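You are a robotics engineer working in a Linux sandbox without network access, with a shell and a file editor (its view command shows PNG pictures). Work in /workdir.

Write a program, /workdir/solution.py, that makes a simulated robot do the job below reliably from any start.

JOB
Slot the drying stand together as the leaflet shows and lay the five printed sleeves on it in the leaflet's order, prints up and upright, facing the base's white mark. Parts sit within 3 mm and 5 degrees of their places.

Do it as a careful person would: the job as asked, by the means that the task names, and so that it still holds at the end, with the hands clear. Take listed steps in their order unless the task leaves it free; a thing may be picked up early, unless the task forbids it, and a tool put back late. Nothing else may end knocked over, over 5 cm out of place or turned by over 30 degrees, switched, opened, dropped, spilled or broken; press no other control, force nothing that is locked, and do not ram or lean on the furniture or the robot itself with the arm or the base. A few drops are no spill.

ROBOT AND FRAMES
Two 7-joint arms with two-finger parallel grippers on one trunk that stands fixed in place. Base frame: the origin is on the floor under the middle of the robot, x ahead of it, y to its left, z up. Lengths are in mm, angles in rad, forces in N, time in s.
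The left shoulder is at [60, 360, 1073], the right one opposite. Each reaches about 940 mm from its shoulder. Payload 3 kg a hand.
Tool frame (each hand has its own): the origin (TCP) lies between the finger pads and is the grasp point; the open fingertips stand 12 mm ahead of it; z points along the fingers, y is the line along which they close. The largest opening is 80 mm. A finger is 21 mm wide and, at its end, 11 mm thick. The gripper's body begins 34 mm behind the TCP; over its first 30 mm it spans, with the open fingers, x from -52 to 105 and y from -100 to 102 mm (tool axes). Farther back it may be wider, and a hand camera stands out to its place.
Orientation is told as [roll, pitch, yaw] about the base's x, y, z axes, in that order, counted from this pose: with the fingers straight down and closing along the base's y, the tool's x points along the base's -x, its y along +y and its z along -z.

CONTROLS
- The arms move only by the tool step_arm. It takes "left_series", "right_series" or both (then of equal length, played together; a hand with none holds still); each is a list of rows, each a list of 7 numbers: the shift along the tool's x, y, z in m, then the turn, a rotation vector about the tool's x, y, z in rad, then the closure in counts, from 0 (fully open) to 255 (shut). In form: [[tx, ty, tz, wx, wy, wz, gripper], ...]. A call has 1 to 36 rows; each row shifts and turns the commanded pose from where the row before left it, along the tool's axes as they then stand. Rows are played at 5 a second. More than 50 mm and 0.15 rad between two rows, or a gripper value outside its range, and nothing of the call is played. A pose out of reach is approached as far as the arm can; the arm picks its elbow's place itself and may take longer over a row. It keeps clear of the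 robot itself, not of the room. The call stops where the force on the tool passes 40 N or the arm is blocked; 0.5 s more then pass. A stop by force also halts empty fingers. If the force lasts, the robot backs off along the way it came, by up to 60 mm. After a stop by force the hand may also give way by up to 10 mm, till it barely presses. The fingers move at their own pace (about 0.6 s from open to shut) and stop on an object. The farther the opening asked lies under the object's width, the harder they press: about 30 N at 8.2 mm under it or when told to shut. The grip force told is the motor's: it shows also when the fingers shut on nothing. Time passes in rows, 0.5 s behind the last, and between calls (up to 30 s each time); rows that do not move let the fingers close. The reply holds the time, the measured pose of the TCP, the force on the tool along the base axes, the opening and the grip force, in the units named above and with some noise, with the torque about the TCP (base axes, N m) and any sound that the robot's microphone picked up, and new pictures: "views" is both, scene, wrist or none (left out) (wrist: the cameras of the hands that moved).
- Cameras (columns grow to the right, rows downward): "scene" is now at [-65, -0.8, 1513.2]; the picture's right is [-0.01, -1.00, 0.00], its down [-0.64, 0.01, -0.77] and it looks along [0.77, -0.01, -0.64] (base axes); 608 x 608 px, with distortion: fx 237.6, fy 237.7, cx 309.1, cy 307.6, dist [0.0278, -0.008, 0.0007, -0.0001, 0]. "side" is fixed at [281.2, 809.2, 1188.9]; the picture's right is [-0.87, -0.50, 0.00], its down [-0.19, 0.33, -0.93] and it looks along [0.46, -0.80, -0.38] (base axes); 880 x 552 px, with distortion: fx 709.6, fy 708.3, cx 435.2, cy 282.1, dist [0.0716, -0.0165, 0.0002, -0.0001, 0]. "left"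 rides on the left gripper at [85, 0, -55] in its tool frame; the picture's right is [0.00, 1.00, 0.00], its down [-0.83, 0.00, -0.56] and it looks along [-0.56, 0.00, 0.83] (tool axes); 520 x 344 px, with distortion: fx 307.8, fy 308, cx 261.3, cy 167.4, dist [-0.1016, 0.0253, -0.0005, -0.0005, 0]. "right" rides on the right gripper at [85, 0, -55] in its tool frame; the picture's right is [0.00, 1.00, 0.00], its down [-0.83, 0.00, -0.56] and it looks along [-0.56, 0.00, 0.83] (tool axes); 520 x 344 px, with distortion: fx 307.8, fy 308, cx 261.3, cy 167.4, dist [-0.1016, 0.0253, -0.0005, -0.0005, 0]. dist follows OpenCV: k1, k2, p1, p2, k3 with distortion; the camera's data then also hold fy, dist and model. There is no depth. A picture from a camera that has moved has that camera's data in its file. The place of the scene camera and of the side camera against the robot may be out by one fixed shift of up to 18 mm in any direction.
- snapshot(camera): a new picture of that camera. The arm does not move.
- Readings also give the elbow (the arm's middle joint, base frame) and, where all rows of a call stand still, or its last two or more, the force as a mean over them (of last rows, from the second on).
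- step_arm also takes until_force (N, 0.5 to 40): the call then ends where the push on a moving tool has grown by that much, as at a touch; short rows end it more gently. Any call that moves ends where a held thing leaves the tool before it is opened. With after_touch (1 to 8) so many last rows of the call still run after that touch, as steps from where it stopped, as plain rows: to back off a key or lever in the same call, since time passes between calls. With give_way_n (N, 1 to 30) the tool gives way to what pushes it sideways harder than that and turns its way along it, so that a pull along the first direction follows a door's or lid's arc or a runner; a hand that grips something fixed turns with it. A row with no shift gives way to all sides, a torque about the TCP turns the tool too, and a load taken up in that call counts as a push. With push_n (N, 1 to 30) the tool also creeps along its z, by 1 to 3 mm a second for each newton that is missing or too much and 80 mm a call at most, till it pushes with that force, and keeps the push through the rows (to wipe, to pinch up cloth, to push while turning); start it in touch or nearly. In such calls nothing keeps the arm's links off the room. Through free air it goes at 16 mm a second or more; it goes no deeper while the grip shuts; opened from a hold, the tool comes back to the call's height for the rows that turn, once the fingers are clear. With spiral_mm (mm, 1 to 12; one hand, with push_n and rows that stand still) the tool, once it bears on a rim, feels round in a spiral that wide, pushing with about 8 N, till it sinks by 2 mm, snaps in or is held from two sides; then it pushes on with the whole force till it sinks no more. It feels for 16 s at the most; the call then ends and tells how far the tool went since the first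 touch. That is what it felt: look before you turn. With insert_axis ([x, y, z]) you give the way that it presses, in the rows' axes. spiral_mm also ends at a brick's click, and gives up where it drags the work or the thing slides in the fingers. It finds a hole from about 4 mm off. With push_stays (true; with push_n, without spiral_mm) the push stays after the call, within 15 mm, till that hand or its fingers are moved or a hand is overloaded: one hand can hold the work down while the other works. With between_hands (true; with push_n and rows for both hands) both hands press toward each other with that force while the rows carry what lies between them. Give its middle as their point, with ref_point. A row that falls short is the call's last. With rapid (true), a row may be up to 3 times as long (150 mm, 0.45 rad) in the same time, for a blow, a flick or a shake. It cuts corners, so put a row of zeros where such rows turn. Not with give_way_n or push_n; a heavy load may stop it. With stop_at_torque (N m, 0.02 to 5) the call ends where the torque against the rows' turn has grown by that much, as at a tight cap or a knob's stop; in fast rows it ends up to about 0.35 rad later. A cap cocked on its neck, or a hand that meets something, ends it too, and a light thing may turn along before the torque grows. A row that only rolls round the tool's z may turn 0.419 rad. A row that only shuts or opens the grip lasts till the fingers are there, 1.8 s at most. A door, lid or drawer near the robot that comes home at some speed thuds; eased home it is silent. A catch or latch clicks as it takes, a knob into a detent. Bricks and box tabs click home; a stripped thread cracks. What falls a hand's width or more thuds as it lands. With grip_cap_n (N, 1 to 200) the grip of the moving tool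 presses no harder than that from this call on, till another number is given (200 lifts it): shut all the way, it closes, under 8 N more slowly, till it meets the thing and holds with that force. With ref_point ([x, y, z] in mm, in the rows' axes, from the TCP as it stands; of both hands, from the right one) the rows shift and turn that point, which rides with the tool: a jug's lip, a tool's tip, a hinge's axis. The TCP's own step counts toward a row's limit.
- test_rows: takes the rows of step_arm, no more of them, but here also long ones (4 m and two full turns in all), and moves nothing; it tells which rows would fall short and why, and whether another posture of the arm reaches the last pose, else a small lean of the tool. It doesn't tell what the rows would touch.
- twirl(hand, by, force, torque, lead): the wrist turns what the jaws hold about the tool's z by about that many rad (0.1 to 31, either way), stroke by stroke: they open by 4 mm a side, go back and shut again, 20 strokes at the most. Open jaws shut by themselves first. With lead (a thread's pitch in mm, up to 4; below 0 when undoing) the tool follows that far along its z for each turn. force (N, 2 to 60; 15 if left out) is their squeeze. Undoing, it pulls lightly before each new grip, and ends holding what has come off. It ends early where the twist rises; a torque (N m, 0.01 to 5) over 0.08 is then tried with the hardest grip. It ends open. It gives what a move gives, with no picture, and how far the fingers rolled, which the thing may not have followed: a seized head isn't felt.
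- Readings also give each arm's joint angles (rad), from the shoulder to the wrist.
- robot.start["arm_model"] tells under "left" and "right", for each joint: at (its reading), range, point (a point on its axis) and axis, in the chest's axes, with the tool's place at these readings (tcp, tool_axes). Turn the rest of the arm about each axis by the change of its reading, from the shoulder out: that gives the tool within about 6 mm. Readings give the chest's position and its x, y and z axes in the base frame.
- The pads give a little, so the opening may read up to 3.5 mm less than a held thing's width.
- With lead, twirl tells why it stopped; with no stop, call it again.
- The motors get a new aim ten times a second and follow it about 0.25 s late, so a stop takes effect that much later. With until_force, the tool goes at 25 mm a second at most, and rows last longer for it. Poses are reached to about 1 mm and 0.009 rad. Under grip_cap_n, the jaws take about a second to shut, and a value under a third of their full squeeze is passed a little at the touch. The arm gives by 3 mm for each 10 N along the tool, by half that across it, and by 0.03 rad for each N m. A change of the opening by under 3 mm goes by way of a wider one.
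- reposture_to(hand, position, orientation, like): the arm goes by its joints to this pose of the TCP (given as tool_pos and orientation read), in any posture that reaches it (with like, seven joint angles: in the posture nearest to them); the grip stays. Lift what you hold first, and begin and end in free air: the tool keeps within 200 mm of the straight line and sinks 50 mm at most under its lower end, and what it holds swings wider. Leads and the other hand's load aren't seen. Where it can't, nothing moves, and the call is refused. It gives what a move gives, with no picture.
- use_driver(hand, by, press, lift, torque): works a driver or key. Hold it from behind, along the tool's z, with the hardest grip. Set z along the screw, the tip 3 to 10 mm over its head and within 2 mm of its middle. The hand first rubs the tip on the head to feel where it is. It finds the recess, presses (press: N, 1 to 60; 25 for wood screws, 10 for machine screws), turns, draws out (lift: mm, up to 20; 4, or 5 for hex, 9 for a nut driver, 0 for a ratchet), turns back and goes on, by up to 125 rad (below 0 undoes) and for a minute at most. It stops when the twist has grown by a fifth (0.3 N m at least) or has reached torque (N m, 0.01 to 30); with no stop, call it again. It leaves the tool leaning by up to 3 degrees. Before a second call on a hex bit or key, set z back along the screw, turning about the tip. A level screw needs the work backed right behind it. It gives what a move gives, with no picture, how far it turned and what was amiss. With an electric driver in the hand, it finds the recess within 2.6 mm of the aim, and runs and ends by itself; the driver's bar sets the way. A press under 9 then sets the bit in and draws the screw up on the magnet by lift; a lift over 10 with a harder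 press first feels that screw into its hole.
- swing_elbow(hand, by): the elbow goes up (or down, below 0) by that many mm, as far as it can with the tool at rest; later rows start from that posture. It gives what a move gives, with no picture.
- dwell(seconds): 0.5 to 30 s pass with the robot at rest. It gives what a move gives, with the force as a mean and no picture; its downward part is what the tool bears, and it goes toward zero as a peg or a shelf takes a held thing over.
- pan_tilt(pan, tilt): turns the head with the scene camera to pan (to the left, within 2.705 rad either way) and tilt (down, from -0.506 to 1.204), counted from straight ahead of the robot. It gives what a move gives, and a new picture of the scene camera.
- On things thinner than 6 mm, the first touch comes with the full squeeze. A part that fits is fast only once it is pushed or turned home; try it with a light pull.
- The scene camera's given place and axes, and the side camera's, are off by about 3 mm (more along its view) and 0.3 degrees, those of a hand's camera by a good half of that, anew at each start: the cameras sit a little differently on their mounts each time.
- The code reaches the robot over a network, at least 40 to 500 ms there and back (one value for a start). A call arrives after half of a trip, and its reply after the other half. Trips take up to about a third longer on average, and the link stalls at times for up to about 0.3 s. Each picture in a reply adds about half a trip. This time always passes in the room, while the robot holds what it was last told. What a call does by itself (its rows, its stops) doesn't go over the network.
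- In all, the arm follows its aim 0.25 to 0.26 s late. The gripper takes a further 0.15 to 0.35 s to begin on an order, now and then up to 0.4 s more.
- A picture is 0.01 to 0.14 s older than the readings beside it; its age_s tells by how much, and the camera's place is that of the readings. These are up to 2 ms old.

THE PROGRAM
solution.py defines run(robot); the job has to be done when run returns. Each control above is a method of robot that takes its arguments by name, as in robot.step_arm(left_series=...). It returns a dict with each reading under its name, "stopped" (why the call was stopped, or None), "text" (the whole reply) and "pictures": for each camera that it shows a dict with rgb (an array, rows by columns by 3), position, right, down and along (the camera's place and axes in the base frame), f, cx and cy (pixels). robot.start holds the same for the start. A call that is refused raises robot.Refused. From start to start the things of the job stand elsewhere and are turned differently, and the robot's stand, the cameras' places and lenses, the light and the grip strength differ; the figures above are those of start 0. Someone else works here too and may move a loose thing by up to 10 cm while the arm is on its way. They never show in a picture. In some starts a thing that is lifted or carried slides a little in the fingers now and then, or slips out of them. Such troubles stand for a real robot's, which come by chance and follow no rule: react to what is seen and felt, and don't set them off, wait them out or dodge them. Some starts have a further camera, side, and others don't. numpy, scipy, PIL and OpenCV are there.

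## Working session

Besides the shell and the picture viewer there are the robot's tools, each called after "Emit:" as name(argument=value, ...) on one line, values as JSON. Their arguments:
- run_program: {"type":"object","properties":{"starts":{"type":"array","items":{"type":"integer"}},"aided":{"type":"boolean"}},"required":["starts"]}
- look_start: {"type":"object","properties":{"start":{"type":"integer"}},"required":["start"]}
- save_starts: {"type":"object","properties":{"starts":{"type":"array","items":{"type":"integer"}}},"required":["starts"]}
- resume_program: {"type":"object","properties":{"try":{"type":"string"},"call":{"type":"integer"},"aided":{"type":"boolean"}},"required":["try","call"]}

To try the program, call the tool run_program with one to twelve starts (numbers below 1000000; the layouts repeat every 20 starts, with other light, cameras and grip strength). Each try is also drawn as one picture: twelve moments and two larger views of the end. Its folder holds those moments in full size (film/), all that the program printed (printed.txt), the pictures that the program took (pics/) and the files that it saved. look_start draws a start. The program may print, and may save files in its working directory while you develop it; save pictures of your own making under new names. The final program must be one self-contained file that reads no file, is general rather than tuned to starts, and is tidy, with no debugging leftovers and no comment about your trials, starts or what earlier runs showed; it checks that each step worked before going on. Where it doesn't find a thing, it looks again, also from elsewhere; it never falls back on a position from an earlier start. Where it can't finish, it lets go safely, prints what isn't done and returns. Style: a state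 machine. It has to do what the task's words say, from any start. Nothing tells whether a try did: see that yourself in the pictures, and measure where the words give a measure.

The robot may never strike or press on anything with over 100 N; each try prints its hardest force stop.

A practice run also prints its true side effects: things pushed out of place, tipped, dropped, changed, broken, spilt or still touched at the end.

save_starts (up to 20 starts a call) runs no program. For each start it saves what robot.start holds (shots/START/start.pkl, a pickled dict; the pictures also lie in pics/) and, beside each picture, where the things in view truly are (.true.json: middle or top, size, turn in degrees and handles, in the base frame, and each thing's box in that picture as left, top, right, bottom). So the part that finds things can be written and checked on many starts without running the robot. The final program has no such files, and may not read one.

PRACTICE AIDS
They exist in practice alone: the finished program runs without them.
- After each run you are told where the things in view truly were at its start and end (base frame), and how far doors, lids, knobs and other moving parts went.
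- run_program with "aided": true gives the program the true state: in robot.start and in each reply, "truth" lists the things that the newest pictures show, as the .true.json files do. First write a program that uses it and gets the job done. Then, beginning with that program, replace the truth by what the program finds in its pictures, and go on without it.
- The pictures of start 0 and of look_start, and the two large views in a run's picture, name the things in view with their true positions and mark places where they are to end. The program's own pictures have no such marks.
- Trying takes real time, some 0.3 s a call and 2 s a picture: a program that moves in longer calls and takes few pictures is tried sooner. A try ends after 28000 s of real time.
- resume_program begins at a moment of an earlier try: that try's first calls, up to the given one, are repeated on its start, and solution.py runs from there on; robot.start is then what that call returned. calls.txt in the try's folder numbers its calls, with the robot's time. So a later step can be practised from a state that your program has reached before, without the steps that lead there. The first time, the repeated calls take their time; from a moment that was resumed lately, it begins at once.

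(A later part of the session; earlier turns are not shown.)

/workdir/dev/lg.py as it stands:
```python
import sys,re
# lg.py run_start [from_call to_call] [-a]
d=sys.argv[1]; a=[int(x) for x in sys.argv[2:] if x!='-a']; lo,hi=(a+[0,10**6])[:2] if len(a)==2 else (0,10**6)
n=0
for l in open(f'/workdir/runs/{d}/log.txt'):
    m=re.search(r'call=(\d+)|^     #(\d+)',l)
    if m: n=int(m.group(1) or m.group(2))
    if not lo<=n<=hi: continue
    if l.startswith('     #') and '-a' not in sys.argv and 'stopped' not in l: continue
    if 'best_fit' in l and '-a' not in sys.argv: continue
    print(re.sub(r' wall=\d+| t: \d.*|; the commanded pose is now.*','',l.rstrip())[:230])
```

```bash
cd /workdir && ls && wc -l src/*.py && python3 dev/lg.py 019_start42 145 175 -a | cut -c1-260
```

```text
dev
pics
runs
shots
solution.py
src
start0
    18 src/a_head.py
    54 src/b_geometry.py
   183 src/c_shapes.py
   324 src/d_vision.py
   252 src/e_hand.py
   346 src/f_bench.py
   312 src/g_plan.py
   322 src/h_job.py
    87 src/z_debug.py
  1898 total
     #145 left n=3 to [528.9  55.3 812.4] err [ 0.6 -0.   0. ] [ 0.24 -0.05  0.08] F[-0.3, 0.0, -0.4] open 54.4 g25.9
     NEW 146 toothed rail [506.0, 55.0, 832.0] 0.0 90
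     #146 left n=4 to [528.9  55.3 837.4] err [ 0.5  0.1 -0.8] [ 0.24 -0.05  0.08] F[-0.3, 1.8, -0.6] open 54.4 g26.4
CARRY rail call=146 t=374.9
     NEW 147 toothed rail [502.0, 97.0, 931.0] 0.0 51
     #147 left n=8 to [525.6 100.5 935.7] err [-0.1 -0.3 -0.5] [-0.23  0.13 -0.12] F[0.3, -0.3, -0.8] open 54.4 g25.7
     swing [ 204.  398. 1364.] [ 167.  303. 1376.] [173.3, 313.6, 1374.7] [ 0.33  0.   -0.33 -0.    0.04  0.03 -0.02] [-0.41 0.14 0.79|-0.12 -0.32 0.11] 380.5
left_tool_pos: [525.2, 99.9, 935.2]
left_orientation: [0.675, -0.003, 3.135]
left_force: [-
     ELBOW left [233.7, 517.2, 1302.0]
     NEW 149 toothed rail [503.0, 104.0, 941.0] 0.0 45
     #149 left n=1 to [525.  108.  944.9] err [ 1.1 -0.  -0.6] [-0.09 -0.    0.09] F[0.5, 0.4, -0.5] open 54.4 g25.1
     #151 right n=13 to [ 441.9    0.2 1083.5] err [-0.2  1.9 -1.7] [-0.59  0.04  0.16] F[-0.4, -0.2, 0.5] open 79.9 g0.1
ALIGN rail call=151 t=388.2
     #152 right n=1 to [ 441.7    2.1 1081.8] err [ 0.2 -0.  -0.7] [ 0.15 -0.09 -0.06] F[0.4, -0.1, -0.1] open 79.9 g0.0
     #153 left n=1 to [525.3 108.  944.8] err [ 0.7 -0.1  0. ] [-0.07  0.11  0.07] F[-1.3, 0.4, 0.3] open 54.4 g25.9
     best_fit rail 11 [('(503.1,123.8,922.0|-0.1,44.6)', 0.76), ('(503.0,123.8,922.0|-0.1,44.6)', 0.76), ('(503.1,123.8,921.9|-0.1,44.6)', 0.75)]
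     best_fit rail 5 [('(503.1,123.8,922.0|-0.1,44.6)', 0.75), ('(502.8,123.9,922.1|-0.1,44.8)', 0.75), ('(505.1,123.9,922.4|0.0,44.5)', 0.57)]
   held rail moved [-0.03 -0.35 0.06|-0.29 0.05 -0.27] 0.75 [[0.73, 197.02], [0.89, 80.2]]
   truth held toothed rail [503.0, 104.0, 941.0] 0.0 45 mine [503.1 104.3 941.7] (503.1,123.8,922.0|-0.1,44.6)
PLAN rail call=153 t=390.6
     #154 right n=13 to [ 320. -380. 1080.] err [-1.2 -1.9 -0.9] [ 0.63 -0.   -0.4 ] F[-0.1, -0.3, 0.5] open 79.9 g0.2
   plan rail right  grip [-82.3   0.   45. ] [[-1.0, 0.0, -0.0], [0.0, 0.0, -1.0]] 15 slack [174, 149]
PICK rail call=155 t=401.1
     #156 right n=10 to [ 421.4   -6.1 1054.1] err [ 0.1  2.9 -3.2] [-0.61  0.23  0.25] F[-0.8, -0.2, 0.4] open 14.9 g0.0
     #157 right n=2 to [421.1  50.1 997.2] err [-1.4 -2.3  1.3] [ 0.36 -0.17 -0.16] F[-1.1, -0.1, 0.5] open 14.9 g0.0
     #158 right n=1 to [419.7  47.8 998.5] err [ 0.1 -0.1  0.3] [-0.  0. -0.] F[-1.3, 0.3, 0.0] open 14.9 g0.1
     best_fit rail 7 [('(502.8,123.6,921.9|-0.1,45.0)', 0.8), ('(502.8,123.3,921.5|0.2,44.6)', 0.58), ('(499.4,123.6,921.8|0.0,44.6)', 0.56)]
   refit rail [-0.24 -0.19 0.09|0.35 0.02 -0.02] 0.8
     #159 right n=3 to [420.8  73.5 972.7] err [-0.3  2.  -1.2] [-0.05 -0.14  0.07] F[-0.9, -0.3, 0.8] open 14.9 g0.0
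     #160 right n=1 to [420.8  73.5 972.7] err [-0.3 -0.3  0.2] [ 0.07 -0.14 -0.04] F[-0.4, -0.1, 0.2] open 14.9 g0.0
     #161 right n=9 to [420.7  91.9 954.3] err [-0.6 -0.7 -0.5] [-0.1  -0.14 -0.04] F[-0.2, -0.2, 0.7] open 14.9 g0.1 {'until_force': 5}
     #162 right n=3 to [420.4  91.6 954.1] err [-0.3 -0.5 -0.2] [-0.06 -0.08 -0.02] F[1.1, 0.0, -0.5] open 8.5 g30.8
     #163 left n=3 to [525.3 108.  944.8] err [ 0.8  0.1 -0.3] [-0.07  0.11  0.07] F[-0.2, -0.6, 0.0] open 66.5 g0.2
     ELBOW left [135.3, 559.5, 1319.5]
     #164 left n=9 to [ 525.2  200.  1036.7] err [ 0.1  0.2 -0.3] [0.04 0.11 0.07] F[0.2, 0.5, -0.9] open 66.5 g0.1
CARRY rail call=164 t=419.6
     #165 left n=1 to [ 519.1  205.6 1037.7] err [ 0.9 -0.1 -0. ] [-0.09 -0.12  0.16] F[0.6, -0.2, 0.0] open 66.5 g0.1
     swing [ 119.  556. 1328.] [ 211.  522. 1313.] [120.8, 559.4, 1327.6] [  27.06   59.22   -2.05  -11.03 -157.7     0.76   71.28] [0.90 0.16 0.18|-0.10 0.19 -0.04] 420.8
left_tool_pos: [520.0, 205.5, 1037.7]
left_orientation: [0.763, 0.0, -3.042]
left_force: [0
     #166 left n=1 to [ 512.9  211.1 1039. ] err [-1.9 -0.7  0.1] [-0.1  -0.25 -0.02] F[-0.7, -0.4, 0.0] open 66.5 g0.0
     swing [ 102.  550. 1335.] [289. 222. 885.] [102.8, 549.0, 1337.2] [57.32 18.02 -2.23 -4.12 68.63 28.38 70.94] [-1.96 0.28 0.18|-0.15 0.15 0.17] 422.5
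left_tool_pos: [511.0, 210.4, 1039.1]
left_orientation: [0.74, 0.002, -2.95]
left_force: [-
     #167 left n=1 to [ 506.6  216.5 1040.4] err [0.6 0.3 0.3] [-0.14  0.39 -0.09] F[-0.1, 0.5, 0.0] open 66.5 g0.0
     swing [  86.  540. 1344.] [  48.  339. 1399.] [85.7, 541.9, 1343.1] [-13.48  -0.9   -2.31 -16.89 -33.81   0.61  49.93] [0.61 0.16 -0.31|-0.02 -0.37 -0.20] 424.0
left_tool_pos: [507.2, 216.8, 1040.7]
left_orientation: [0.714, -0.009, -2.856]
left_force:
     #168 left n=1 to [ 500.4  222.  1041.7] err [-0.1  0.1 -0.6] [ 0.39 -0.08  0.02] F[0.4, -0.4, 0.3] open 66.5 g0.0
     swing [  70.  532. 1351.] [   6.  344. 1395.] [73.7, 531.0, 1352.7] [ -9.9  -19.46  -2.2   -0.87   1.68 -13.79   5.11] [-0.07 -0.48 0.36|0.34 0.18 0.12] 425.6
left_tool_pos: [500.3, 222.1, 1041.1]
left_orientation: [0.684, 0.002, -2.759]
left_force:
     #169 left n=1 to [ 494.2  227.4 1043. ] err [-0.1  0.7 -0.2] [-0.44 -0.15  0.12] F[0.7, -0.2, -0.1] open 66.5 g0.0
     swing [  54.  521. 1357.] [346. 479. 971.] [52.7, 521.8, 1357.9] [-38.65 -22.38  -2.3   62.9   16.4  -22.69 -23.86] [0.22 -0.62 -0.23|-0.46 0.02 -0.14] 427.2
left_tool_pos: [494.1, 228.1, 1042.8]
left_orientation: [0.674, -0.003, -2.662]
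left_force:
     #170 left n=1 to [ 488.   232.9 1044.3] err [-0.6  0.5  0.1] [0.28 0.13 0.11] F[0.5, 0.3, -1.2] open 66.5 g0.1
     swing [  38.  507. 1364.] [  12.  252. 1378.] [39.5, 507.5, 1363.5] [-258.96    2.14   -2.31   -3.97 -280.76  -57.17  100.91] [-0.21 -0.55 -0.50|0.30 0.10 -0.07] 428.8
left_tool_pos: [487.4, 233.4, 1044.4]
left_orientation: [0.637, -0.001, -2.567]
left_force:
     #171 left n=1 to [ 481.8  238.3 1045.6] err [-0.2  0.2  0.3] [ 0.08 -0.06 -0.13] F[0.8, 0.8, -0.2] open 66.5 g0.0
     swing [  23.  495. 1368.] [  50.  346. 1399.] [23.1, 496.0, 1366.0] [ 74.17  56.03  -2.5   -6.13  31.12  55.19 -25.44] [-0.02 -0.03 -0.33|0.03 0.00 0.16] 430.4
left_tool_pos: [481.6, 238.5, 1045.9]
left_orientation: [0.618, 0.0, -2.476]
left_force: [0
     #172 left n=1 to [ 475.5  243.8 1047. ] err [ 0.2 -1.5  0.1] [ 0.1   0.12 -0.02] F[-0.9, -0.1, 0.9] open 66.5 g0.0
     swing [   9.  482. 1372.] [ 112.  368. 1395.] [9.1, 478.9, 1370.5] [ 52.77  -0.69  -2.71  24.62 -14.96  17.89 -35.31] [-0.91 1.06 0.56|0.15 -0.03 0.00] 432.1
left_tool_pos: [475.7, 242.3, 1047.1]
left_orientation: [0.592, -0.002, -2.379]
left_force:
     #173 left n=1 to [ 469.3  249.2 1048.3] err [ 1.2  1.4 -0.5] [-0.43 -0.02  0.14] F[-0.4, -0.3, -0.1] open 66.5 g0.0
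     swing [  -6.  469. 1374.] [  30.  341. 1398.] [-4.7, 469.2, 1372.9] [  5.84  -0.88  -2.79   2.06 -24.88   5.01   9.32] [1.81 -0.26 0.42|-0.29 -0.19 -0.29] 433.9
left_tool_pos: [470.5, 250.6, 1047.8]
left_orientation: [0.576, -0.007, -2.281]
left_force:
     #174 left n=1 to [ 463.1  254.7 1049.6] err [0.  0.  0.7] [ 0.17 -0.11 -0.21] F[0.0, 0.2, -0.4] open 66.5 g0.1
     swing [ -20.  456. 1375.] [  34.  326. 1397.] [-18.8, 466.7, 1372.0] [ 33.07 -10.79  -2.85   5.11 -33.35  -7.61 -26.33] [0.02 0.36 -0.59|0.01 0.06 0.28] 435.5
left_tool_pos: [463.1, 254.7, 1050.3]
left_orientation: [0.547, 0.002, -2.192]
left_force:
     #175 left n=1 to [ 456.9  260.1 1050.9] err [-0.8  0.4  0.2] [ 0.22 -0.24  0.12] F[0.1, -0.9, 0.0] open 66.5 g0.1
     swing [ -31.  454. 1372.] [ -90.  161. 1285.] [-31.7, 459.9, 1372.6] [ 15.41 -10.14  -2.81 -27.7  -51.18  19.56   1.55] [-0.06 -0.65 -0.57|-0.10 0.33 0.05] 437.1
left_tool_pos: [456.1, 260.5, 1051.1]
left_orientation: [0.525, 0.004, -2.091]
left_force:
```

```bash
cd /workdir && cat src/a_head.py src/b_geometry.py src/c_shapes.py
```

```text
"""Builds the drying stand and lays the printed sleeves on it.

Every part has a small solid model.  Its pose comes from fitting the model's edges to the
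pictures of the two hand cameras, which are first calibrated on the stand's base.  A state
machine picks, carries, seats and checks one part after the other, in the leaflet's order.
Lengths are in mm, angles in rad, poses are 4 x 4 matrices in the robot's base frame.
"""
import contextlib
import functools
import itertools
from collections import namedtuple
from enum import Enum

import cv2
import numpy as np
from scipy.fft import fft2, ifft2
from scipy.spatial.transform import Rotation

# ---------------------------------------------------------------------------- poses

UP = np.array([0.0, 0.0, 1.0])


def pose(rotation=np.eye(3), position=(0, 0, 0)):
    matrix = np.eye(4)
    matrix[:3, :3] = rotation
    matrix[:3, 3] = position
    return matrix


def shift(x=0.0, y=0.0, z=0.0):
    return pose(position=(x, y, z))


def turn(axis, angle):
    return pose(Rotation.from_euler(axis, angle).as_matrix())


def inverse(matrix):
    return pose(matrix[:3, :3].T, -matrix[:3, :3].T @ matrix[:3, 3])


def apply(matrix, points):
    return np.asarray(points, float) @ matrix[:3, :3].T + matrix[:3, 3]


def from_twist(twist):
    return pose(Rotation.from_rotvec(twist[3:]).as_matrix(), twist[:3])


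def to_twist(matrix):
    return np.r_[matrix[:3, 3], Rotation.from_matrix(matrix[:3, :3]).as_rotvec()]


def apart(first, second):
    """Distance and angle between two poses."""
    twist = to_twist(inverse(first) @ second)
    return np.linalg.norm(twist[:3]), np.linalg.norm(twist[3:])


def heading(matrix):
    return np.arctan2(matrix[1, 0], matrix[0, 0])


def unit(vectors):
    return vectors / np.maximum(np.linalg.norm(vectors, axis=-1, keepdims=True), 1e-9)


def wrap(angle):
    return (angle + np.pi) % (2 * np.pi) - np.pi


# ---------------------------------------------------------------------------- solid models

class Shape:
    """A counter-clockwise outline in the x-z plane, drawn out along y, with lines printed on top."""

    CELL, BORDER = 0.5, 40.0

    def __init__(self, outline, width, prints=(), spacing=3.0):
        outline = np.array(outline, float)
        self.low = np.array([outline[:, 0].min(), -width / 2, outline[:, 1].min()])
        self.high = np.array([outline[:, 0].max(), width / 2, outline[:, 1].max()])
        self.middle, self.radius = (self.low + self.high) / 2, np.linalg.norm(self.high - self.low) / 2
        self._sample_edges(outline, width, prints, spacing)
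        self._map_distances(outline)

    def _sample_edges(self, outline, width, prints, spacing):
        """Points on all edges, each with its two faces' normals and the spans of those faces."""
        corners = np.insert(outline, 1, 0.0, axis=1)
        runs = np.roll(corners, -1, axis=0) - corners
        normals = unit(np.cross(runs, [0.0, 1.0, 0.0])) * -1
        across = np.array([0.0, 1.0, 0.0])
        depth = min(20.0, self.high[2] - self.low[2])
        edges = []
        for i, (corner, run, normal) in enumerate(zip(corners, runs, normals)):
            for side in (-across, across):
                edges.append((corner + side * width / 2, run, normal, side, -side * width, -normal * depth))
            edges.append((corner - across * width / 2, across * width, normal, normals[i - 1], run, -runs[i - 1]))
        for line in prints:
            line = np.insert(np.array(line, float), 2, self.high[2], axis=1)
            for start, run in zip(line[:-1], np.diff(line, axis=0)):
                span = 20 * unit(np.cross(run, UP))
                edges.append((start, run, UP, UP, span, -span))
        rows = []
        for index, (start, run, *faces) in enumerate(edges):
            count = int(np.linalg.norm(run) / spacing + 0.3)
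            rows += [np.r_[index, start + run * (k + 0.5) / count, unit(run), np.ravel(faces)] for k in range(count)]
        rows = np.array(rows)
        self.edge = rows[:, 0].astype(int)
        self.points, self.tangents = rows[:, 1:4], rows[:, 4:7]
        self.normals, self.spans = rows[:, 7:13].reshape(-1, 2, 3), rows[:, 13:19].reshape(-1, 2, 3)

    def section(self, x, breadth):
        """The bottom and the top of the outline over a stretch along it."""
        first, last = np.round((x + np.array([-breadth, breadth]) / 2 - self.origin[0]) / self.CELL).astype(int)
        return self.origin[1] + self.CELL * np.flatnonzero(self.distances[:, first:last].min(axis=1) <= 0)[[0, -1]]

    def _map_distances(self, outline):
        self.origin = self.low[::2] - self.BORDER
        size = ((self.high[::2] + self.BORDER - self.origin) / self.CELL).astype(int) + 1
        inside = np.zeros(size[::-1], np.uint8)
        cv2.fillPoly(inside, [np.round((outline - self.origin) / self.CELL).astype(np.int32)], 1)
        outer, inner = (cv2.distanceTransform(mask, cv2.DIST_L2, 5) for mask in (1 - inside, inside))
        self.distances = (outer - np.maximum(inner - 1, 0)) * self.CELL

    def distance(self, points):
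        """Signed distance of points in the shape's frame from its surface."""
        cell = np.round((points[..., ::2] - self.origin) / self.CELL).astype(int)
        rows, columns = self.distances.shape
        mapped = np.clip(cell, 0, (columns - 1, rows - 1))
        flat = self.distances[mapped[..., 1], mapped[..., 0]] + self.CELL * np.abs(cell - mapped).max(axis=-1)
        side = np.abs(points[..., 1]) - self.high[1]
        return np.where((flat > 0) & (side > 0), np.hypot(flat, side), np.maximum(flat, side))

    def hides(self, eye, points, margin):
        """Which lines of sight from the eye to the points pass the shape nearer than the margin."""
        runs = eye - points
        runs = np.where(np.abs(runs) < 1e-6, 1e-6, runs)
        first, second = (self.low - margin - points) / runs, (self.high + margin - points) / runs
        enter = np.maximum(np.minimum(first, second).max(axis=1), 0.0)
        leave = np.minimum(np.maximum(first, second).min(axis=1), 1.0)
        hidden = enter < leave
        if hidden.any():
            along = enter[hidden, None] + (leave - enter)[hidden, None] * np.linspace(0.02, 0.98, 20)
            probes = points[hidden, None] + along[..., None] * runs[hidden, None]
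            hidden[hidden] = self.distance(probes).min(axis=1) < margin
        return hidden


def box(length, width, bottom, top, **options):
    half = length / 2
    return Shape([(-half, bottom), (half, bottom), (half, top), (-half, top)], width, **options)


def rectangle(x, y, length, width):
    corners = ((-1, -1), (1, -1), (1, 1), (-1, 1), (-1, -1))
    return [(x + i * length / 2, y + j * width / 2) for i, j in corners]


def circle(x, y, radius):
    return [(x + radius * np.cos(a), y + radius * np.sin(a)) for a in np.linspace(0, 2 * np.pi, 25)]


def notches(places, level, depth):
    """Outline points of chamfered notches, cut upward (depth > 0) or downward from an edge."""
    way = np.sign(depth)
    profile = ((-7.1, 0), (-5.1, 2 * way), (-5.1, depth), (5.1, depth), (5.1, 2 * way), (7.1, 0))
    return [(x + way * along, level + up) for x in places for along, up in profile]


SLAT_THICKNESS = 9.0
SLOTS = (100.0, 0.0, -100.0)
TAB_DEPTH = 11.5
VALLEYS = 84.7 - 50.0 * np.arange(5)
VALLEY_HEIGHT = 33.5
SLOPE = np.radians(30)
BASE_HEIGHT = 27.0
MARK = (0.0, -125.0, 90.0, 14.0)

BASE = box(296, 270, -BASE_HEIGHT, 0, prints=[rectangle(0, y, 121.0, 10.0) for y in SLOTS] + [rectangle(*MARK)])
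BEARER = Shape([(-148, TAB_DEPTH), (-60, TAB_DEPTH), (-60, 1.5), (-58.5, 0), (58.5, 0), (60, 1.5), (60, TAB_DEPTH),
                (148, TAB_DEPTH), (148, 47.5), *notches((133, 70, -70, -133), 47.5, -16), (-148, 47.5)], SLAT_THICKNESS)
RAIL = Shape([(-135, 0), *notches(SLOTS[::-1], 0, 12), (135, 0), (135, 55.5), (122.8, 55.5),
              *[point for x in VALLEYS[:-1] for point in ((x, VALLEY_HEIGHT), (x - 12.5, VALLEY_HEIGHT + 21.65))],
              (VALLEYS[-1], VALLEY_HEIGHT), (-121.8, 44.7), (-135, 44.7)], SLAT_THICKNESS)
GUARD = Shape([(-135, 0), *notches(SLOTS[::-1], 0, 12), (135, 0), (135, 48), (127, 56), (-127, 56), (-135, 48)],
              SLAT_THICKNESS)
SLEEVE = box(250, 44, 0, 3, prints=[[(-84, y), (100, y)] for y in (-17.8, 17.8)]
             + [[(x, -9), (x, 9)] for x in (-92.2, 108.0)] + [circle(x, 0, 14) for x in (-71, 87)])
PANEL = (125.0, -101.0, 78.0, 68.0)
LEAFLET = box(420, 297, -3, 0, prints=[rectangle(*PANEL)], spacing=8)
LEAFLET_LEAN = np.radians(62)


class Body:
    """A shape at a pose."""

    def __init__(self, name, shape, place):
        self.name, self.shape, self.pose = name, shape, place

    @property
    def middle(self):
        return apply(self.pose, self.shape.middle)

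    @property
    def points(self):
        return apply(self.pose, self.shape.points)

    def at(self, place):
        return Body(self.name, self.shape, place)

    def distance(self, points):
        return self.shape.distance(apply(inverse(self.pose), points))

    def hides(self, eye, points, margin):
        back = inverse(self.pose)
        return self.shape.hides(apply(back, eye), apply(back, points), margin)


class Cluster:
    """The shape of bodies that move as one, in the frame of the first."""

    def __init__(self, bodies):
        self.members = [body.at(inverse(bodies[0].pose) @ body.pose) for body in bodies]
        self.points = np.vstack([member.points for member in self.members])
        self.tangents, self.normals, self.spans = (
            np.concatenate([getattr(member.shape, name) @ member.pose[:3, :3].T for member in self.members])
            for name in ("tangents", "normals", "spans"))

    def hides(self, eye, points, margin):
        return np.any([member.hides(eye, points, margin) for member in self.members], axis=0)


FINGER = Shape([(0, 12), (0, -36), (32, -36), (32, -32), (11, 12)], 21)
PALM = Shape([(-24, -34), (-32, -64), (-32, -104), (32, -104), (32, -64), (24, -34)], 204, spacing=8)
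WRIST = box(100, 100, -290, -104, spacing=8)
HAND_BOX = box(26, 30, -80, -34, spacing=8)
HAND_CAMERA = box(36, 30, -84, -46, spacing=8)


def gripper(tool, opening):
    """The solids of a hand at a tool pose; the hand's own camera comes last."""
    fingers = [Body("finger", FINGER, tool @ turn("z", side * np.pi / 2) @ shift(opening / 2)) for side in (-1, 1)]
    return fingers + [Body("palm", PALM, tool), Body("wrist", WRIST, tool), Body("box", HAND_BOX, tool @ shift(-40)),
                      Body("camera", HAND_CAMERA, tool @ shift(88))]


def gap(bodies, others):
    """The least distance between two groups of bodies."""
    pairs = [(a, b) for a in bodies for b in others
             if a.distance(b.middle) < b.shape.radius + 30 and b.distance(a.middle) < a.shape.radius + 30]
    return min([30.0] + [min(a.distance(b.points).min(), b.distance(a.points).min()) for a, b in pairs])
```

```bash
cd /workdir && cat src/e_hand.py
```

```text
# ---------------------------------------------------------------------------- arms

FINGERS_DOWN = turn("y", np.pi)
CAMERA = shift(85, 0, -55) @ turn("y", -0.598) @ turn("z", np.pi / 2)
UPPER_ARM, FOREARM, WRIST_OFFSET, HAND_LENGTH = 326.6, 392.7, 88.0, 207.0
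STRETCH = 708.0
HAND_BALLS = np.array([(0, -32, -12, 28), (0, 32, -12, 28), (0, -68, -69, 48), (0, 0, -69, 48), (0, 68, -69, 48),
                       (88, 0, -65, 32), (60, 0, -100, 32), (-40, 0, -57, 28),
                       (0, 0, -135, 55), (0, 0, -200, 58), (0, 0, -265, 55)], float)


class Setback(Exception):
    """A step has not worked."""


def raised(place, by):
    return shift(z=by) @ place


def vantage(target, azimuth, elevation, distance):
    """The tool pose whose camera looks at a point from that way and that far."""
    camera = shift(*target) @ turn("z", azimuth) @ turn("y", np.pi / 2 + elevation) @ turn("z", np.pi / 2)
    return camera @ shift(z=-distance) @ inverse(CAMERA)


def ball_gap(first, second):
    spans = np.linalg.norm(first[:, None, :3] - second[None, :, :3], axis=2)
    return (spans - first[:, None, 3] - second[None, :, 3]).min()


class Linkage:
    """An arm's joints."""

    def __init__(self, model, chest):
        self.joints = list(zip(model["at"], np.array(model["point"]) + chest, np.array(model["axis"])))
        self.tool = pose(np.transpose(model["tool_axes"]), np.add(model["tcp"], chest))

    def chain(self, angles):
        """The tool's pose at these joint angles, and each joint's axis and place."""
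        link, axes, points = np.eye(4), [], []
        for angle, (at, point, axis) in zip(angles, self.joints):
            axes.append(link[:3, :3] @ axis)
            points.append(apply(link, point))
            link = link @ shift(*point) @ from_twist(np.r_[0, 0, 0, (angle - at) * axis]) @ shift(*-point)
        return link @ self.tool, np.array(axes), np.array(points)

    def follow(self, angles, goal, free=np.ones(7)):
        """The angles at a nearby pose, and the elbow's place.  The arm turns its joints as little as it can."""
        for _ in range(3):
            tool, axes, points = self.chain(angles)
            rates = np.vstack([np.cross(axes, tool[:3, 3] - points).T, axes.T]) * free
            miss = np.r_[goal[:3, 3] - tool[:3, 3], to_twist(goal @ inverse(tool))[3:]]
            angles = angles + np.linalg.pinv(rates) @ miss
        return angles, points[3]

    def swivel(self, angles, goal, twist):
        """The same for a posture with the upper arm at a given twist.  With none, the elbow is at its highest."""
        for step in np.diff(np.linspace(angles[2], twist, 6)):
            angles = angles + step * np.array([-np.cos(angles[1]), 0, 1, 0, 0, 0, 0])
            angles, elbow = self.follow(angles, goal, np.array([1, 1, 0, 1, 1, 1, 1]))
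        return angles, elbow


class Hand:
    """One arm with its gripper and camera.  Both hands share one dict of the newest readings."""

    def __init__(self, robot, name, readings):
        self.robot, self.name, self.readings = robot, name, readings
        self.linkage = Linkage(readings["arm_model"][name], readings["chest position"])
        self.side = 1 if name == "left" else -1
        self.shoulder = np.array(readings["chest position"]) + [60, 360 * self.side, 0]
        self.mount, self.aim, self.width = Mount(), self.tool, self.opening
        self.home = shift(320, 380 * self.side, 1080) @ FINGERS_DOWN
        self.load = self.hold = None
        self.span = 0.0

    @property
    def tool(self):
        lean = Rotation.from_euler("xyz", self.readings[self.name + "_orientation"]).as_matrix()
        return pose(lean, self.readings[self.name + "_tool_pos"]) @ FINGERS_DOWN

    @property
    def opening(self):
        return self.readings[self.name + "_opening"]

    @property
    def angles(self):
        return np.array(self.readings[self.name + "_joint angles"])

    @property
    def holding(self):
        return self.load is not None and self.width + 2.5 < self.opening < self.span + 3.5

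    def bearing(self, point):
        return np.arctan2(point[1] - self.shoulder[1], point[0] - self.shoulder[0])

    def wrist(self, tool):
        flange = apply(tool, [0, 0, -HAND_LENGTH])
        back = self.shoulder - flange
        return flange + WRIST_OFFSET * unit(back - (back @ tool[:3, 2]) * tool[:3, 2])

    def attitude(self, tool):
        """The tool's heading, counted the way that the last joint can turn, and its lean."""
        rotation = Rotation.from_matrix((tool @ FINGERS_DOWN)[:3, :3])
        spin = 2 * np.arctan2(*rotation.as_quat()[2:])
        middle = self.bearing(self.wrist(tool)) - self.side * np.pi / 4
        return middle + wrap(spin - middle), (Rotation.from_euler("z", -spin) * rotation).as_rotvec()

    def slack(self, tool):
        """How far within its reach the arm is at a pose, in mm."""
        wrist = self.wrist(tool)
        span = np.linalg.norm(wrist - self.shoulder)
        spin = self.attitude(tool)[0] - self.bearing(wrist) + self.side * np.pi / 4
        return min(STRETCH - span, span - 222, wrist[0] - 150, 200 * (2.7 - abs(spin)))

    def elbow(self, wrist):
        """The highest place of the elbow."""
        span = min(np.linalg.norm(wrist - self.shoulder), UPPER_ARM + FOREARM - 1)
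        way = unit(wrist - self.shoulder)
        along = (span ** 2 + UPPER_ARM ** 2 - FOREARM ** 2) / (2 * span)
        return self.shoulder + along * way + np.sqrt(max(UPPER_ARM ** 2 - along ** 2, 0)) * unit(UP - way[2] * way)

    def balls(self, tool):
        """Balls that wrap the hand and the forearm at a pose."""
        wrist = self.wrist(tool)
        forearm = np.c_[np.linspace(wrist, self.elbow(wrist), 5), np.full(5, 72)]
        return np.vstack([np.c_[apply(tool, HAND_BALLS[:, :3]), HAND_BALLS[:, 3]], forearm])

    def path(self, stations, stride=40.0, swing=0.13):
        """Poses that lead from the last order through the stations."""
        poses = [self.aim]
        for goal in stations:
            start = poses[-1]
            first, last = (np.r_[tool[:3, 3], np.hstack(self.attitude(tool))] for tool in (start, goal))
            change = last - first
            count = max(np.linalg.norm(change[:3]) / stride, (abs(change[3]) + np.linalg.norm(change[4:])) / swing, 1)
            for point in np.linspace(first, last, int(np.ceil(count)) + 1)[1:]:
                poses.append(shift(*point[:3]) @ turn("z", point[3]) @ from_twist(np.r_[0, 0, 0, point[4:]])
                             @ FINGERS_DOWN)
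        return poses

    def rows(self, poses):
        closure = int(np.clip(round((80 - self.width) * 255 / 80), 0, 255))
        steps = [to_twist(inverse(a) @ b) / [1000, 1000, 1000, 1, 1, 1] for a, b in zip(poses, poses[1:])]
        return [[*map(float, step), closure] for step in steps]

    def can_follow(self, stations):
        rows = self.rows(self.path(stations, 300.0, 0.8))
        return "every row is in reach" in self.robot.test_rows(**{self.name + "_series": rows[:36]})["text"]

    def play(self, poses, views="none", **options):
        """Runs through the poses and tells why the arm stopped short, if it did."""
        rows = self.rows(poses)
        for first in range(0, len(rows), 36):
            reply = self.robot.step_arm(**{self.name + "_series": rows[first:first + 36]}, views=views, **options)
            self.readings.update(reply)
            if reply["stopped"]:
                break
        debug.played(self, poses, options, reply)  # dbg
        # The arm's own idea of its aim drifts over long moves; after short ones the readings count for less.
        trust = 1.0 if reply["stopped"] or "push_n" in options else min(apart(poses[0], poses[-1])[0] / 60, 1.0)
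        self.aim = poses[-1]
        self.trust_readings(trust)
        if self.load is not None:
            self.load.pose = self.tool @ self.hold
        return reply["stopped"]

    def trust_readings(self, share):
        self.aim = self.aim @ from_twist(share * to_twist(inverse(self.aim) @ self.tool))

    def move(self, *stations, stride=40.0):
        stopped = self.play(self.path(stations, stride))
        if self.load is not None and not self.holding:
            raise Setback(f"the {self.load.name} has left the fingers")
        if stopped or apart(self.tool, stations[-1])[0] > 12:
            raise Setback(f"the {self.name} arm has not arrived: {stopped}")

    def elbow_room(self, elbow, tool):
        """How much farther the elbow may stray outward, where the room is unknown, or aside from its highest place."""
        wrist = self.wrist(tool)
        outward = max(395, self.side * wrist[1]) - self.side * elbow[1]
        return min(outward, 130 - np.linalg.norm(elbow - self.elbow(wrist)))

    def fly(self, stations):
        """A long move through free air.  The elbow drifts as the hand turns, and is put back before it strays."""
        poses, angles, leg = self.path(stations, 40.0, 0.12), self.angles, []
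        for last, tool in zip(poses, poses[1:]):
            angles, elbow = self.linkage.follow(angles, tool)
            leg.append(tool)
            if self.elbow_room(elbow, tool) < 0 and abs(unit(tool[:3, 3] - last[:3, 3])[2]) < 0.95:
                postures = [self.linkage.swivel(angles, tool, -self.side * twist) for twist in (0, 0.1, 0.2, 0.3)]
                better, place = max(postures, key=lambda posture: self.elbow_room(posture[1], tool))
                if np.linalg.norm(place - elbow) > 25:
                    self.move(*leg, stride=45)
                    self.reposture(better)
                    debug.say("  swing", elbow.round(), place.round(), self.readings[self.name + "_elbow"], (better - self.angles).round(2), debug.tw(inverse(tool) @ self.tool), self.readings["t"], self.readings["text"][:100])  # dbg
                    angles, leg = self.angles, []
        if leg:
            self.move(*leg, stride=45)

    def reposture(self, angles):
        with contextlib.suppress(self.robot.Refused):
            self.readings.update(self.robot.reposture_to(
                hand=self.name, position=self.readings[self.name + "_tool_pos"],
                orientation=self.readings[self.name + "_orientation"], like=angles.tolist()))
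        self.trust_readings(1.0)

    def settle(self, goal, within):
        """Goes to a pose and corrects what the readings show to be left over."""
        for _ in range(5):
            self.move(goal, stride=15)
            distance, angle = apart(self.tool, goal)
            if distance < within and angle < within / 130:
                break
            self.trust_readings(0.6)

    def feel(self, goal, force, stride=3.0):
        """Creeps toward a pose till it is there or meets something; tells whether it met something."""
        return bool(self.play(self.path([goal], stride, 0.03), until_force=force))

    def jaws(self, width):
        self.width = width
        self.play([self.aim] * 4)

    def close_in(self, body, grip):
        """Brings the open fingers down on both sides of a body."""
        tool = body.pose @ grip.tool
        self.settle(tool @ shift(z=-grip.overlap - 4), within=1.0)
        if self.feel(tool, 5) and apply(inverse(self.tool), tool[:3, 3])[2] > grip.overlap - 2:
            raise Setback(f"the fingers have met something beside the {body.name}")
        aside = apply(inverse(self.tool), tool[:3, 3])[1]
        if abs(aside) > 1.2:
            self.trust_readings(1.0)
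            self.move(self.aim @ shift(y=aside))

    def grasp(self, body, grip):
        """Shuts the fingers on a body, which centres it between them."""
        self.jaws(max(grip.span - (5.0 if body.shape is SLEEVE else 9.0), 0))
        x, _, z = apply(inverse(self.tool) @ body.pose, grip.held[:3, 3])
        self.load, self.hold, self.span = body, shift(x, 0, z) @ inverse(grip.held), grip.span
        body.pose = self.tool @ self.hold

    def release(self, width):
        self.load = None
        self.jaws(width)

    def look(self, other):
        self.play([self.aim] * 2, views="wrist")
        blockers = gripper(self.tool, self.opening)[:2] + gripper(other.tool, other.opening)
        return View(self.readings["pictures"][self.name], self.mount, blockers)
```

```bash
cd /workdir && cat src/h_job.py
```

```text
# ---------------------------------------------------------------------------- the job

State = Enum("State", "SURVEY CALIBRATE READ CHOOSE FIND PLAN DRAW SHOVE PICK CARRY ALIGN SEAT CHECK REVIEW RECOVER LEAVE DONE")
HEAD_LOOKS = ((0.0, 0.75), (0.3, 0.8), (-0.3, 0.8), (0.0, 0.55), (0.0, 1.0))
PATIENCE = 12


class Job:
    """Each state is a method that does its step, checks it and returns the next state."""

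    def __init__(self, robot):
        self.bench = Bench(robot)
        self.places = []
        self.part = self.route = self.push = None
        self.origin = None    # where the part in hand was picked up
        self.lost = None      # a part whose pose is not known any more, and the spots where it may be
        self.drawn = 0.0      # how far the stand has been drawn toward the robot
        self.to_draw = 0.0    # how far it is to be drawn next

    def run(self):
        state = State.SURVEY
        while state is not State.DONE:
            debug.state(self, state)  # dbg
            try:
                state = getattr(self, state.name.lower())()
            except (Setback, self.bench.robot.Refused) as setback:
                print(f"{state.name.lower()}: {setback}")
                debug.say("SETBACK", setback)  # dbg
                self.bench.setbacks += 1
                state = State.DONE if state is State.LEAVE else State.RECOVER if self.bench.setbacks < PATIENCE else State.LEAVE
        missing = [place.name for place in self.places if place.part is None] if self.places else ["everything"]
        print("not done: " + ", ".join(missing) if missing else "all done")

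    @property
    def step(self):
        """The empty places of the leaflet's first unfinished step."""
        empty = [place for place in self.places if place.part is None]
        return [place for place in empty if place.name == empty[0].name]

    @property
    def goal(self):
        """Where the part is to be let go."""
        return self.bench.base.pose @ let_go_pose(self.route.goal, self.part.shape)

    def tool_over_goal(self, height):
        return raised(self.goal, height) @ inverse(self.route.hand.hold)

    def lose(self, part, *spots):
        self.bench.loose.remove(part)
        self.lost = part, spots or [part.middle]

    def survey(self):
        for pan, tilt in HEAD_LOOKS:
            view = self.bench.overview(pan, tilt)
            if self.bench.spot_base(view) and self.bench.spot_leaflet(view):
                return State.READ if self.places else State.CALIBRATE
        raise Setback("the base and the leaflet are not to be seen")

    def calibrate(self):
        if not self.bench.calibrate():
            raise Setback("the hands' views of the base do not agree")
        return State.READ

    def read(self):
        order = self.bench.read_leaflet()
        if not order:
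            raise Setback("the leaflet cannot be read")
        self.places, self.bench.setbacks = slat_places() + sleeve_places(order), 0
        return State.CHOOSE

    def choose(self):
        """Ticks off what sits in its place and turns to the next step."""
        bench = self.bench
        for place, part in itertools.product(self.step, list(bench.loose)):
            if place.takes(bench.base, part):
                part.pose, place.part, self.bench.setbacks = place.nearest_pose(bench.base, part), part, 0
                bench.loose.remove(part)
                bench.fixed.append(part)
                if part.name in SLATS and self.step and self.step[0].shape is SLEEVE:
                    self.to_draw = -self.drawn
                return State.CHOOSE
        if self.to_draw:
            return State.DRAW
        if not self.step:
            return State.REVIEW
        return State.PLAN if not self.lost and self.waiting() else State.FIND

    def waiting(self):
        return [part for part in self.bench.loose if part.name == self.step[0].name]

    def find(self):
        bench, name = self.bench, self.step[0].name
        if self.lost:
            part, spots = self.lost
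            for spot in spots:
                self.part = bench.seek(part, spot)
                if self.part:
                    self.lost = None
                    return State.CHOOSE
        for spot in bench.hints(name, bench.overview(*HEAD_LOOKS[self.bench.setbacks % len(HEAD_LOOKS)])):
            found = bench.inspect(name, spot)
            middle = np.mean([part.middle for part in found] or [spot], axis=0)
            if np.linalg.norm(middle - spot) > 50:
                bench.inspect(name, middle)
            if self.waiting():
                self.lost = None
                return State.CHOOSE
        raise Setback(f"no {name} is to be seen")

    def plan(self):
        bench, vary = self.bench, 8 * self.bench.setbacks
        if self.part not in self.waiting():
            self.part = min(self.waiting(), key=lambda part: np.linalg.norm(part.middle - bench.base.middle))
        part = self.part
        miss = self.step[0].miss(bench.base, part)
        if part.shape is SLEEVE and np.linalg.norm(miss[1:3]) < 2 and np.linalg.norm(miss[3:]) < 0.07:
            self.push = plan_shove(bench, part, -miss[0] * unit(part.pose[:3, 0] * [1, 1, 0]))
            if self.push and self.bench.setbacks < 4:
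                return State.SHOVE
        route = first_in_reach(bench, part, routes(bench, part, self.step, vary))
        if route:
            self.route = route
            return State.PICK
        if all(hand.load is None for hand in bench.hands):
            self.to_draw = needed_draw(bench, part, self.step, 8 + vary / 2)
            if self.to_draw:
                return State.DRAW
            self.push = plan_clearing(bench, part, self.step, vary)
            if self.push:
                return State.SHOVE
        raise Setback(f"the {part.name} cannot be taken to its place")

    def draw(self):
        """Pulls the stand by one of its slats: nearer if a place is out of reach, and back when the slats are in."""
        bench, way = self.bench, np.array([-self.to_draw, 0.0, 0.0])
        option = plan_draw(bench, way)
        if option is None:
            self.to_draw = 0.0
            raise Setback("the stand cannot be drawn")
        hand, part, grip = option
        debug.say("draw", self.to_draw, hand.name, part.name, debug.ps(part.pose), grip.tool[:3, 3])  # dbg
        hand.width = grip.width
        bench.travel(hand, part.pose @ grip.tool @ shift(z=-80))
        if not bench.follow_stand([bench.look(hand)]):
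            raise Setback("the stand is not to be made out")
        hand.close_in(part, grip)
        hand.jaws(0)
        start, self.to_draw = hand.tool, 0.0
        hand.feel(shift(*way) @ hand.aim, 25, stride=5)
        self.drawn += start[0, 3] - hand.tool[0, 3]
        bench.move_stand(shift(hand.tool[0, 3] - start[0, 3]) @ bench.base.pose)
        hand.jaws(grip.width + 4)
        hand.move(hand.aim @ shift(z=-30), stride=10)
        if not bench.follow_stand(bench.views_of(bench.base.middle, 2)):
            raise Setback("the stand is not to be made out")
        return State.CHOOSE

    def shove(self):
        hand, part, tool, way, on_top = self.push
        debug.say("shove", hand.name, part.name, way.round(1), debug.ps(tool), on_top)  # dbg
        hand.width = 0
        self.bench.setbacks += 1
        self.bench.travel(hand, raised(tool, 35))
        self.lose(part, part.middle + way)
        hand.settle(raised(tool, 25), within=1.5)
        if on_top:
            if not hand.feel(raised(tool, -12), 3):
                raise Setback(f"the {part.name} is not under the fingers")
            hand.play(hand.path([shift(*way) @ hand.aim], 6), push_n=4, insert_axis=list(-hand.aim[2, :3]))
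        else:
            if hand.feel(tool, 3):
                hand.move(raised(hand.aim, 1.5))
            hand.feel(shift(*way) @ hand.aim, 4, stride=5)
            hand.move(shift(*-4 * unit(way)) @ hand.aim)
        hand.move(raised(hand.aim, 35), stride=10)
        part.pose = shift(*way) @ part.pose
        return State.FIND if self.bench.setbacks < PATIENCE else State.LEAVE

    def pick(self):
        bench, part, (hand, grip, _, _) = self.bench, self.part, self.route
        giver = bench.other(hand) if bench.other(hand).load is part else None
        hand.width = grip.width
        if giver:
            hand.fly([part.pose @ grip.tool @ shift(z=-140)])
        bench.travel(hand, part.pose @ grip.tool @ shift(z=-60))
        view = bench.look(hand)
        debug.show("pick", [view], [part], bench.besides(part))  # dbg
        if not bench.refit([view], part, [1, 1, 0.5, 0.01, 0.003, 0.01]):
            if not giver:
                self.lose(part)
            raise Setback(f"the {part.name} is not where it was")
        self.origin = self.origin if giver else part.pose
        hand.close_in(part, grip)
        hand.grasp(part, grip)
        if not hand.holding:
            raise Setback(f"the fingers have missed the {part.name}")
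        if giver:
            giver.release(giver.opening + 12)
            giver.move(giver.aim @ shift(z=-30), giver.aim @ shift(z=-130), stride=15)
        else:
            hand.move(raised(hand.aim, 25), stride=8)
        return State.CARRY

    def carry(self):
        """Takes the part over its goal, and the other hand to where it can watch."""
        bench, (hand, _, place, _) = self.bench, self.route
        tools = [self.tool_over_goal(height) for height in ((0, 110, place.depth + HOVER) if place else (0,))]
        bench.travel(hand, tools[-1])
        watcher = bench.other(hand)
        watcher.width = 80
        for tool in plan_watch(bench, hand, tools)[self.bench.setbacks:]:
            stations = bench.route(watcher, tool)
            if not bench.crowded(watcher, stations) and watcher.can_follow(stations):
                watcher.fly(stations)
                return State.ALIGN
        raise Setback("the other hand finds no place to watch from")

    def align(self):
        bench, part, hand = self.bench, self.part, self.route.hand
        views = [bench.look(bench.other(hand)), bench.look(hand)]
        debug.dump("align", views, part=part)  # dbg
        if not hand.holding or not bench.measure_hold(hand, views):
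            raise Setback(f"the {part.name} is not to be made out in the fingers")
        if self.route.place is None:
            debug.show("offer", views, [part], bench.besides(part))  # dbg
            return State.PLAN
        before = bench.base.pose
        if not bench.follow_stand(views):
            raise Setback("the base is not to be made out")
        debug.show("align", views, [part, bench.base], bench.besides(part))  # dbg
        return State.SEAT if apart(before, bench.base.pose)[0] < 8 else State.CARRY

    def seat(self):
        part, (hand, grip, place, _) = self.part, self.route
        if hand.feel(self.tool_over_goal(place.depth + 4), 5, stride=5):
            raise Setback(f"the {part.name} has met something above its place")
        hand.settle(self.tool_over_goal(place.depth + 3), within=0.8)
        debug.say("over", debug.tw(inverse(self.goal) @ part.pose))  # dbg
        hand.feel(self.tool_over_goal(0.3 if part.shape is SLEEVE else -2.5), 4 if part.shape is SLEEVE else 8)
        debug.say("down", debug.tw(inverse(self.goal) @ part.pose))  # dbg
        if part.pose[2, 3] - self.goal[2, 3] > 3 and part.shape is not SLEEVE and hand.holding:
            hand.play([hand.aim] * 4, push_n=10, spiral_mm=2.5, insert_axis=list(-hand.aim[2, :3]))
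            debug.say("spiral", debug.tw(inverse(self.goal) @ part.pose))  # dbg
        if part.pose[2, 3] - self.goal[2, 3] > 3 and hand.holding:
            raise Setback(f"the {part.name} does not go in")
        hand.release(grip.span + (9 if part.shape is SLEEVE else 6))
        hand.move(hand.aim @ shift(z=-25), stride=10)
        return State.CHECK

    def check(self):
        bench, part, (hand, _, place, goal) = self.bench, self.part, self.route
        hand.width = 80
        hand.move(raised(hand.aim, 85))
        views = [bench.look(bench.other(hand)), bench.look(hand)]
        released, part.pose = part.pose, bench.base.pose @ goal
        bench.follow_stand(views)
        debug.dump("check", views, part=part)  # dbg
        found, share = best_fit(views, part, [bench.base.pose @ goal, released], [3, 3, 3, 0.05, 0.03, 0.03],
                                bench.besides(part), reaches=(5, 4, 3, 2, 2))
        part.pose = found.pose
        debug.say("check", part.name, debug.tw(from_twist(place.miss(bench.base, part))), round(share, 2))  # dbg
        debug.show("check", views, [part, bench.base], bench.things)  # dbg
        if share < 0.6 or not place.takes(bench.base, part):
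            self.lose(part)
            raise Setback(f"the {part.name} is not seen to sit in its place")
        return State.CHOOSE

    def review(self):
        """Looks the finished stand over, and takes up again whatever has come out of its place."""
        bench = self.bench
        views = bench.views_of(bench.level(bench.base.middle, 45)[:3, 3], 3)
        if not bench.follow_stand(views):
            raise Setback("the stand is not to be made out")
        debug.dump("review", views)  # dbg
        for place in self.places:
            part = place.part
            found, share = best_fit(views, part, [part.pose], [2, 2, 2, 0.03, 0.02, 0.02], bench.besides(part))
            debug.say("review", part.name, debug.tw(from_twist(place.miss(bench.base, found))), round(share, 2), round(agreement(views, found, bench.besides(part))[1]))  # dbg
            if gone(views, found, bench.besides(part)) or (share > 0.7 and not place.takes(bench.base, found)):
                bench.fixed.remove(part)
                place.part, self.lost = None, (part, [part.middle])
                raise Setback(f"the {part.name} has come out of its place")
        return State.LEAVE

    def recover(self):
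        """Backs the hands away from the work and takes the job up where it can go on."""
        bench, part = self.bench, self.part
        holder = next((hand for hand in bench.hands if hand.holding), None)
        for hand in bench.hands:
            if hand is not holder:
                if hand.load is not None and holder is None and part in bench.loose:
                    # A fall is noticed a little late, so the part lies rather back along its way.
                    back = (self.origin[:3, 3] if self.origin is not None else part.middle) - part.middle
                    self.lose(part, *[part.middle + unit(back) * min(by, np.linalg.norm(back)) for by in (100, 260, -30)])
                hand.release(min(max(hand.width, hand.opening + 6), 80))
                if apart(hand.tool, hand.home)[0] > 20:
                    hand.move(hand.aim @ shift(z=-35), stride=10)
        if holder is None:
            return State.CHOOSE if self.places else State.SURVEY
        if holder is not self.route.hand:
            self.route = Plan(holder, None, None, inverse(bench.base.pose) @ part.pose)
        else:
            holder.move(raised(holder.aim, 30), stride=10)
        bench.park(bench.other(holder))
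        return State.CARRY

    def leave(self):
        """Puts a part that is still held back where it came from, and takes the hands away."""
        for hand in self.bench.hands:
            if hand.holding:
                tool = self.origin @ inverse(hand.hold)
                self.bench.travel(hand, raised(tool, 30))
                hand.feel(raised(tool, -3), 4)
            hand.release(min(max(hand.width, hand.opening + 6), 80))
        for hand in self.bench.hands:
            self.bench.park(hand)
        return State.DONE


def run(robot):
    debug.begin(robot)  # dbg
    Job(robot).run()
```

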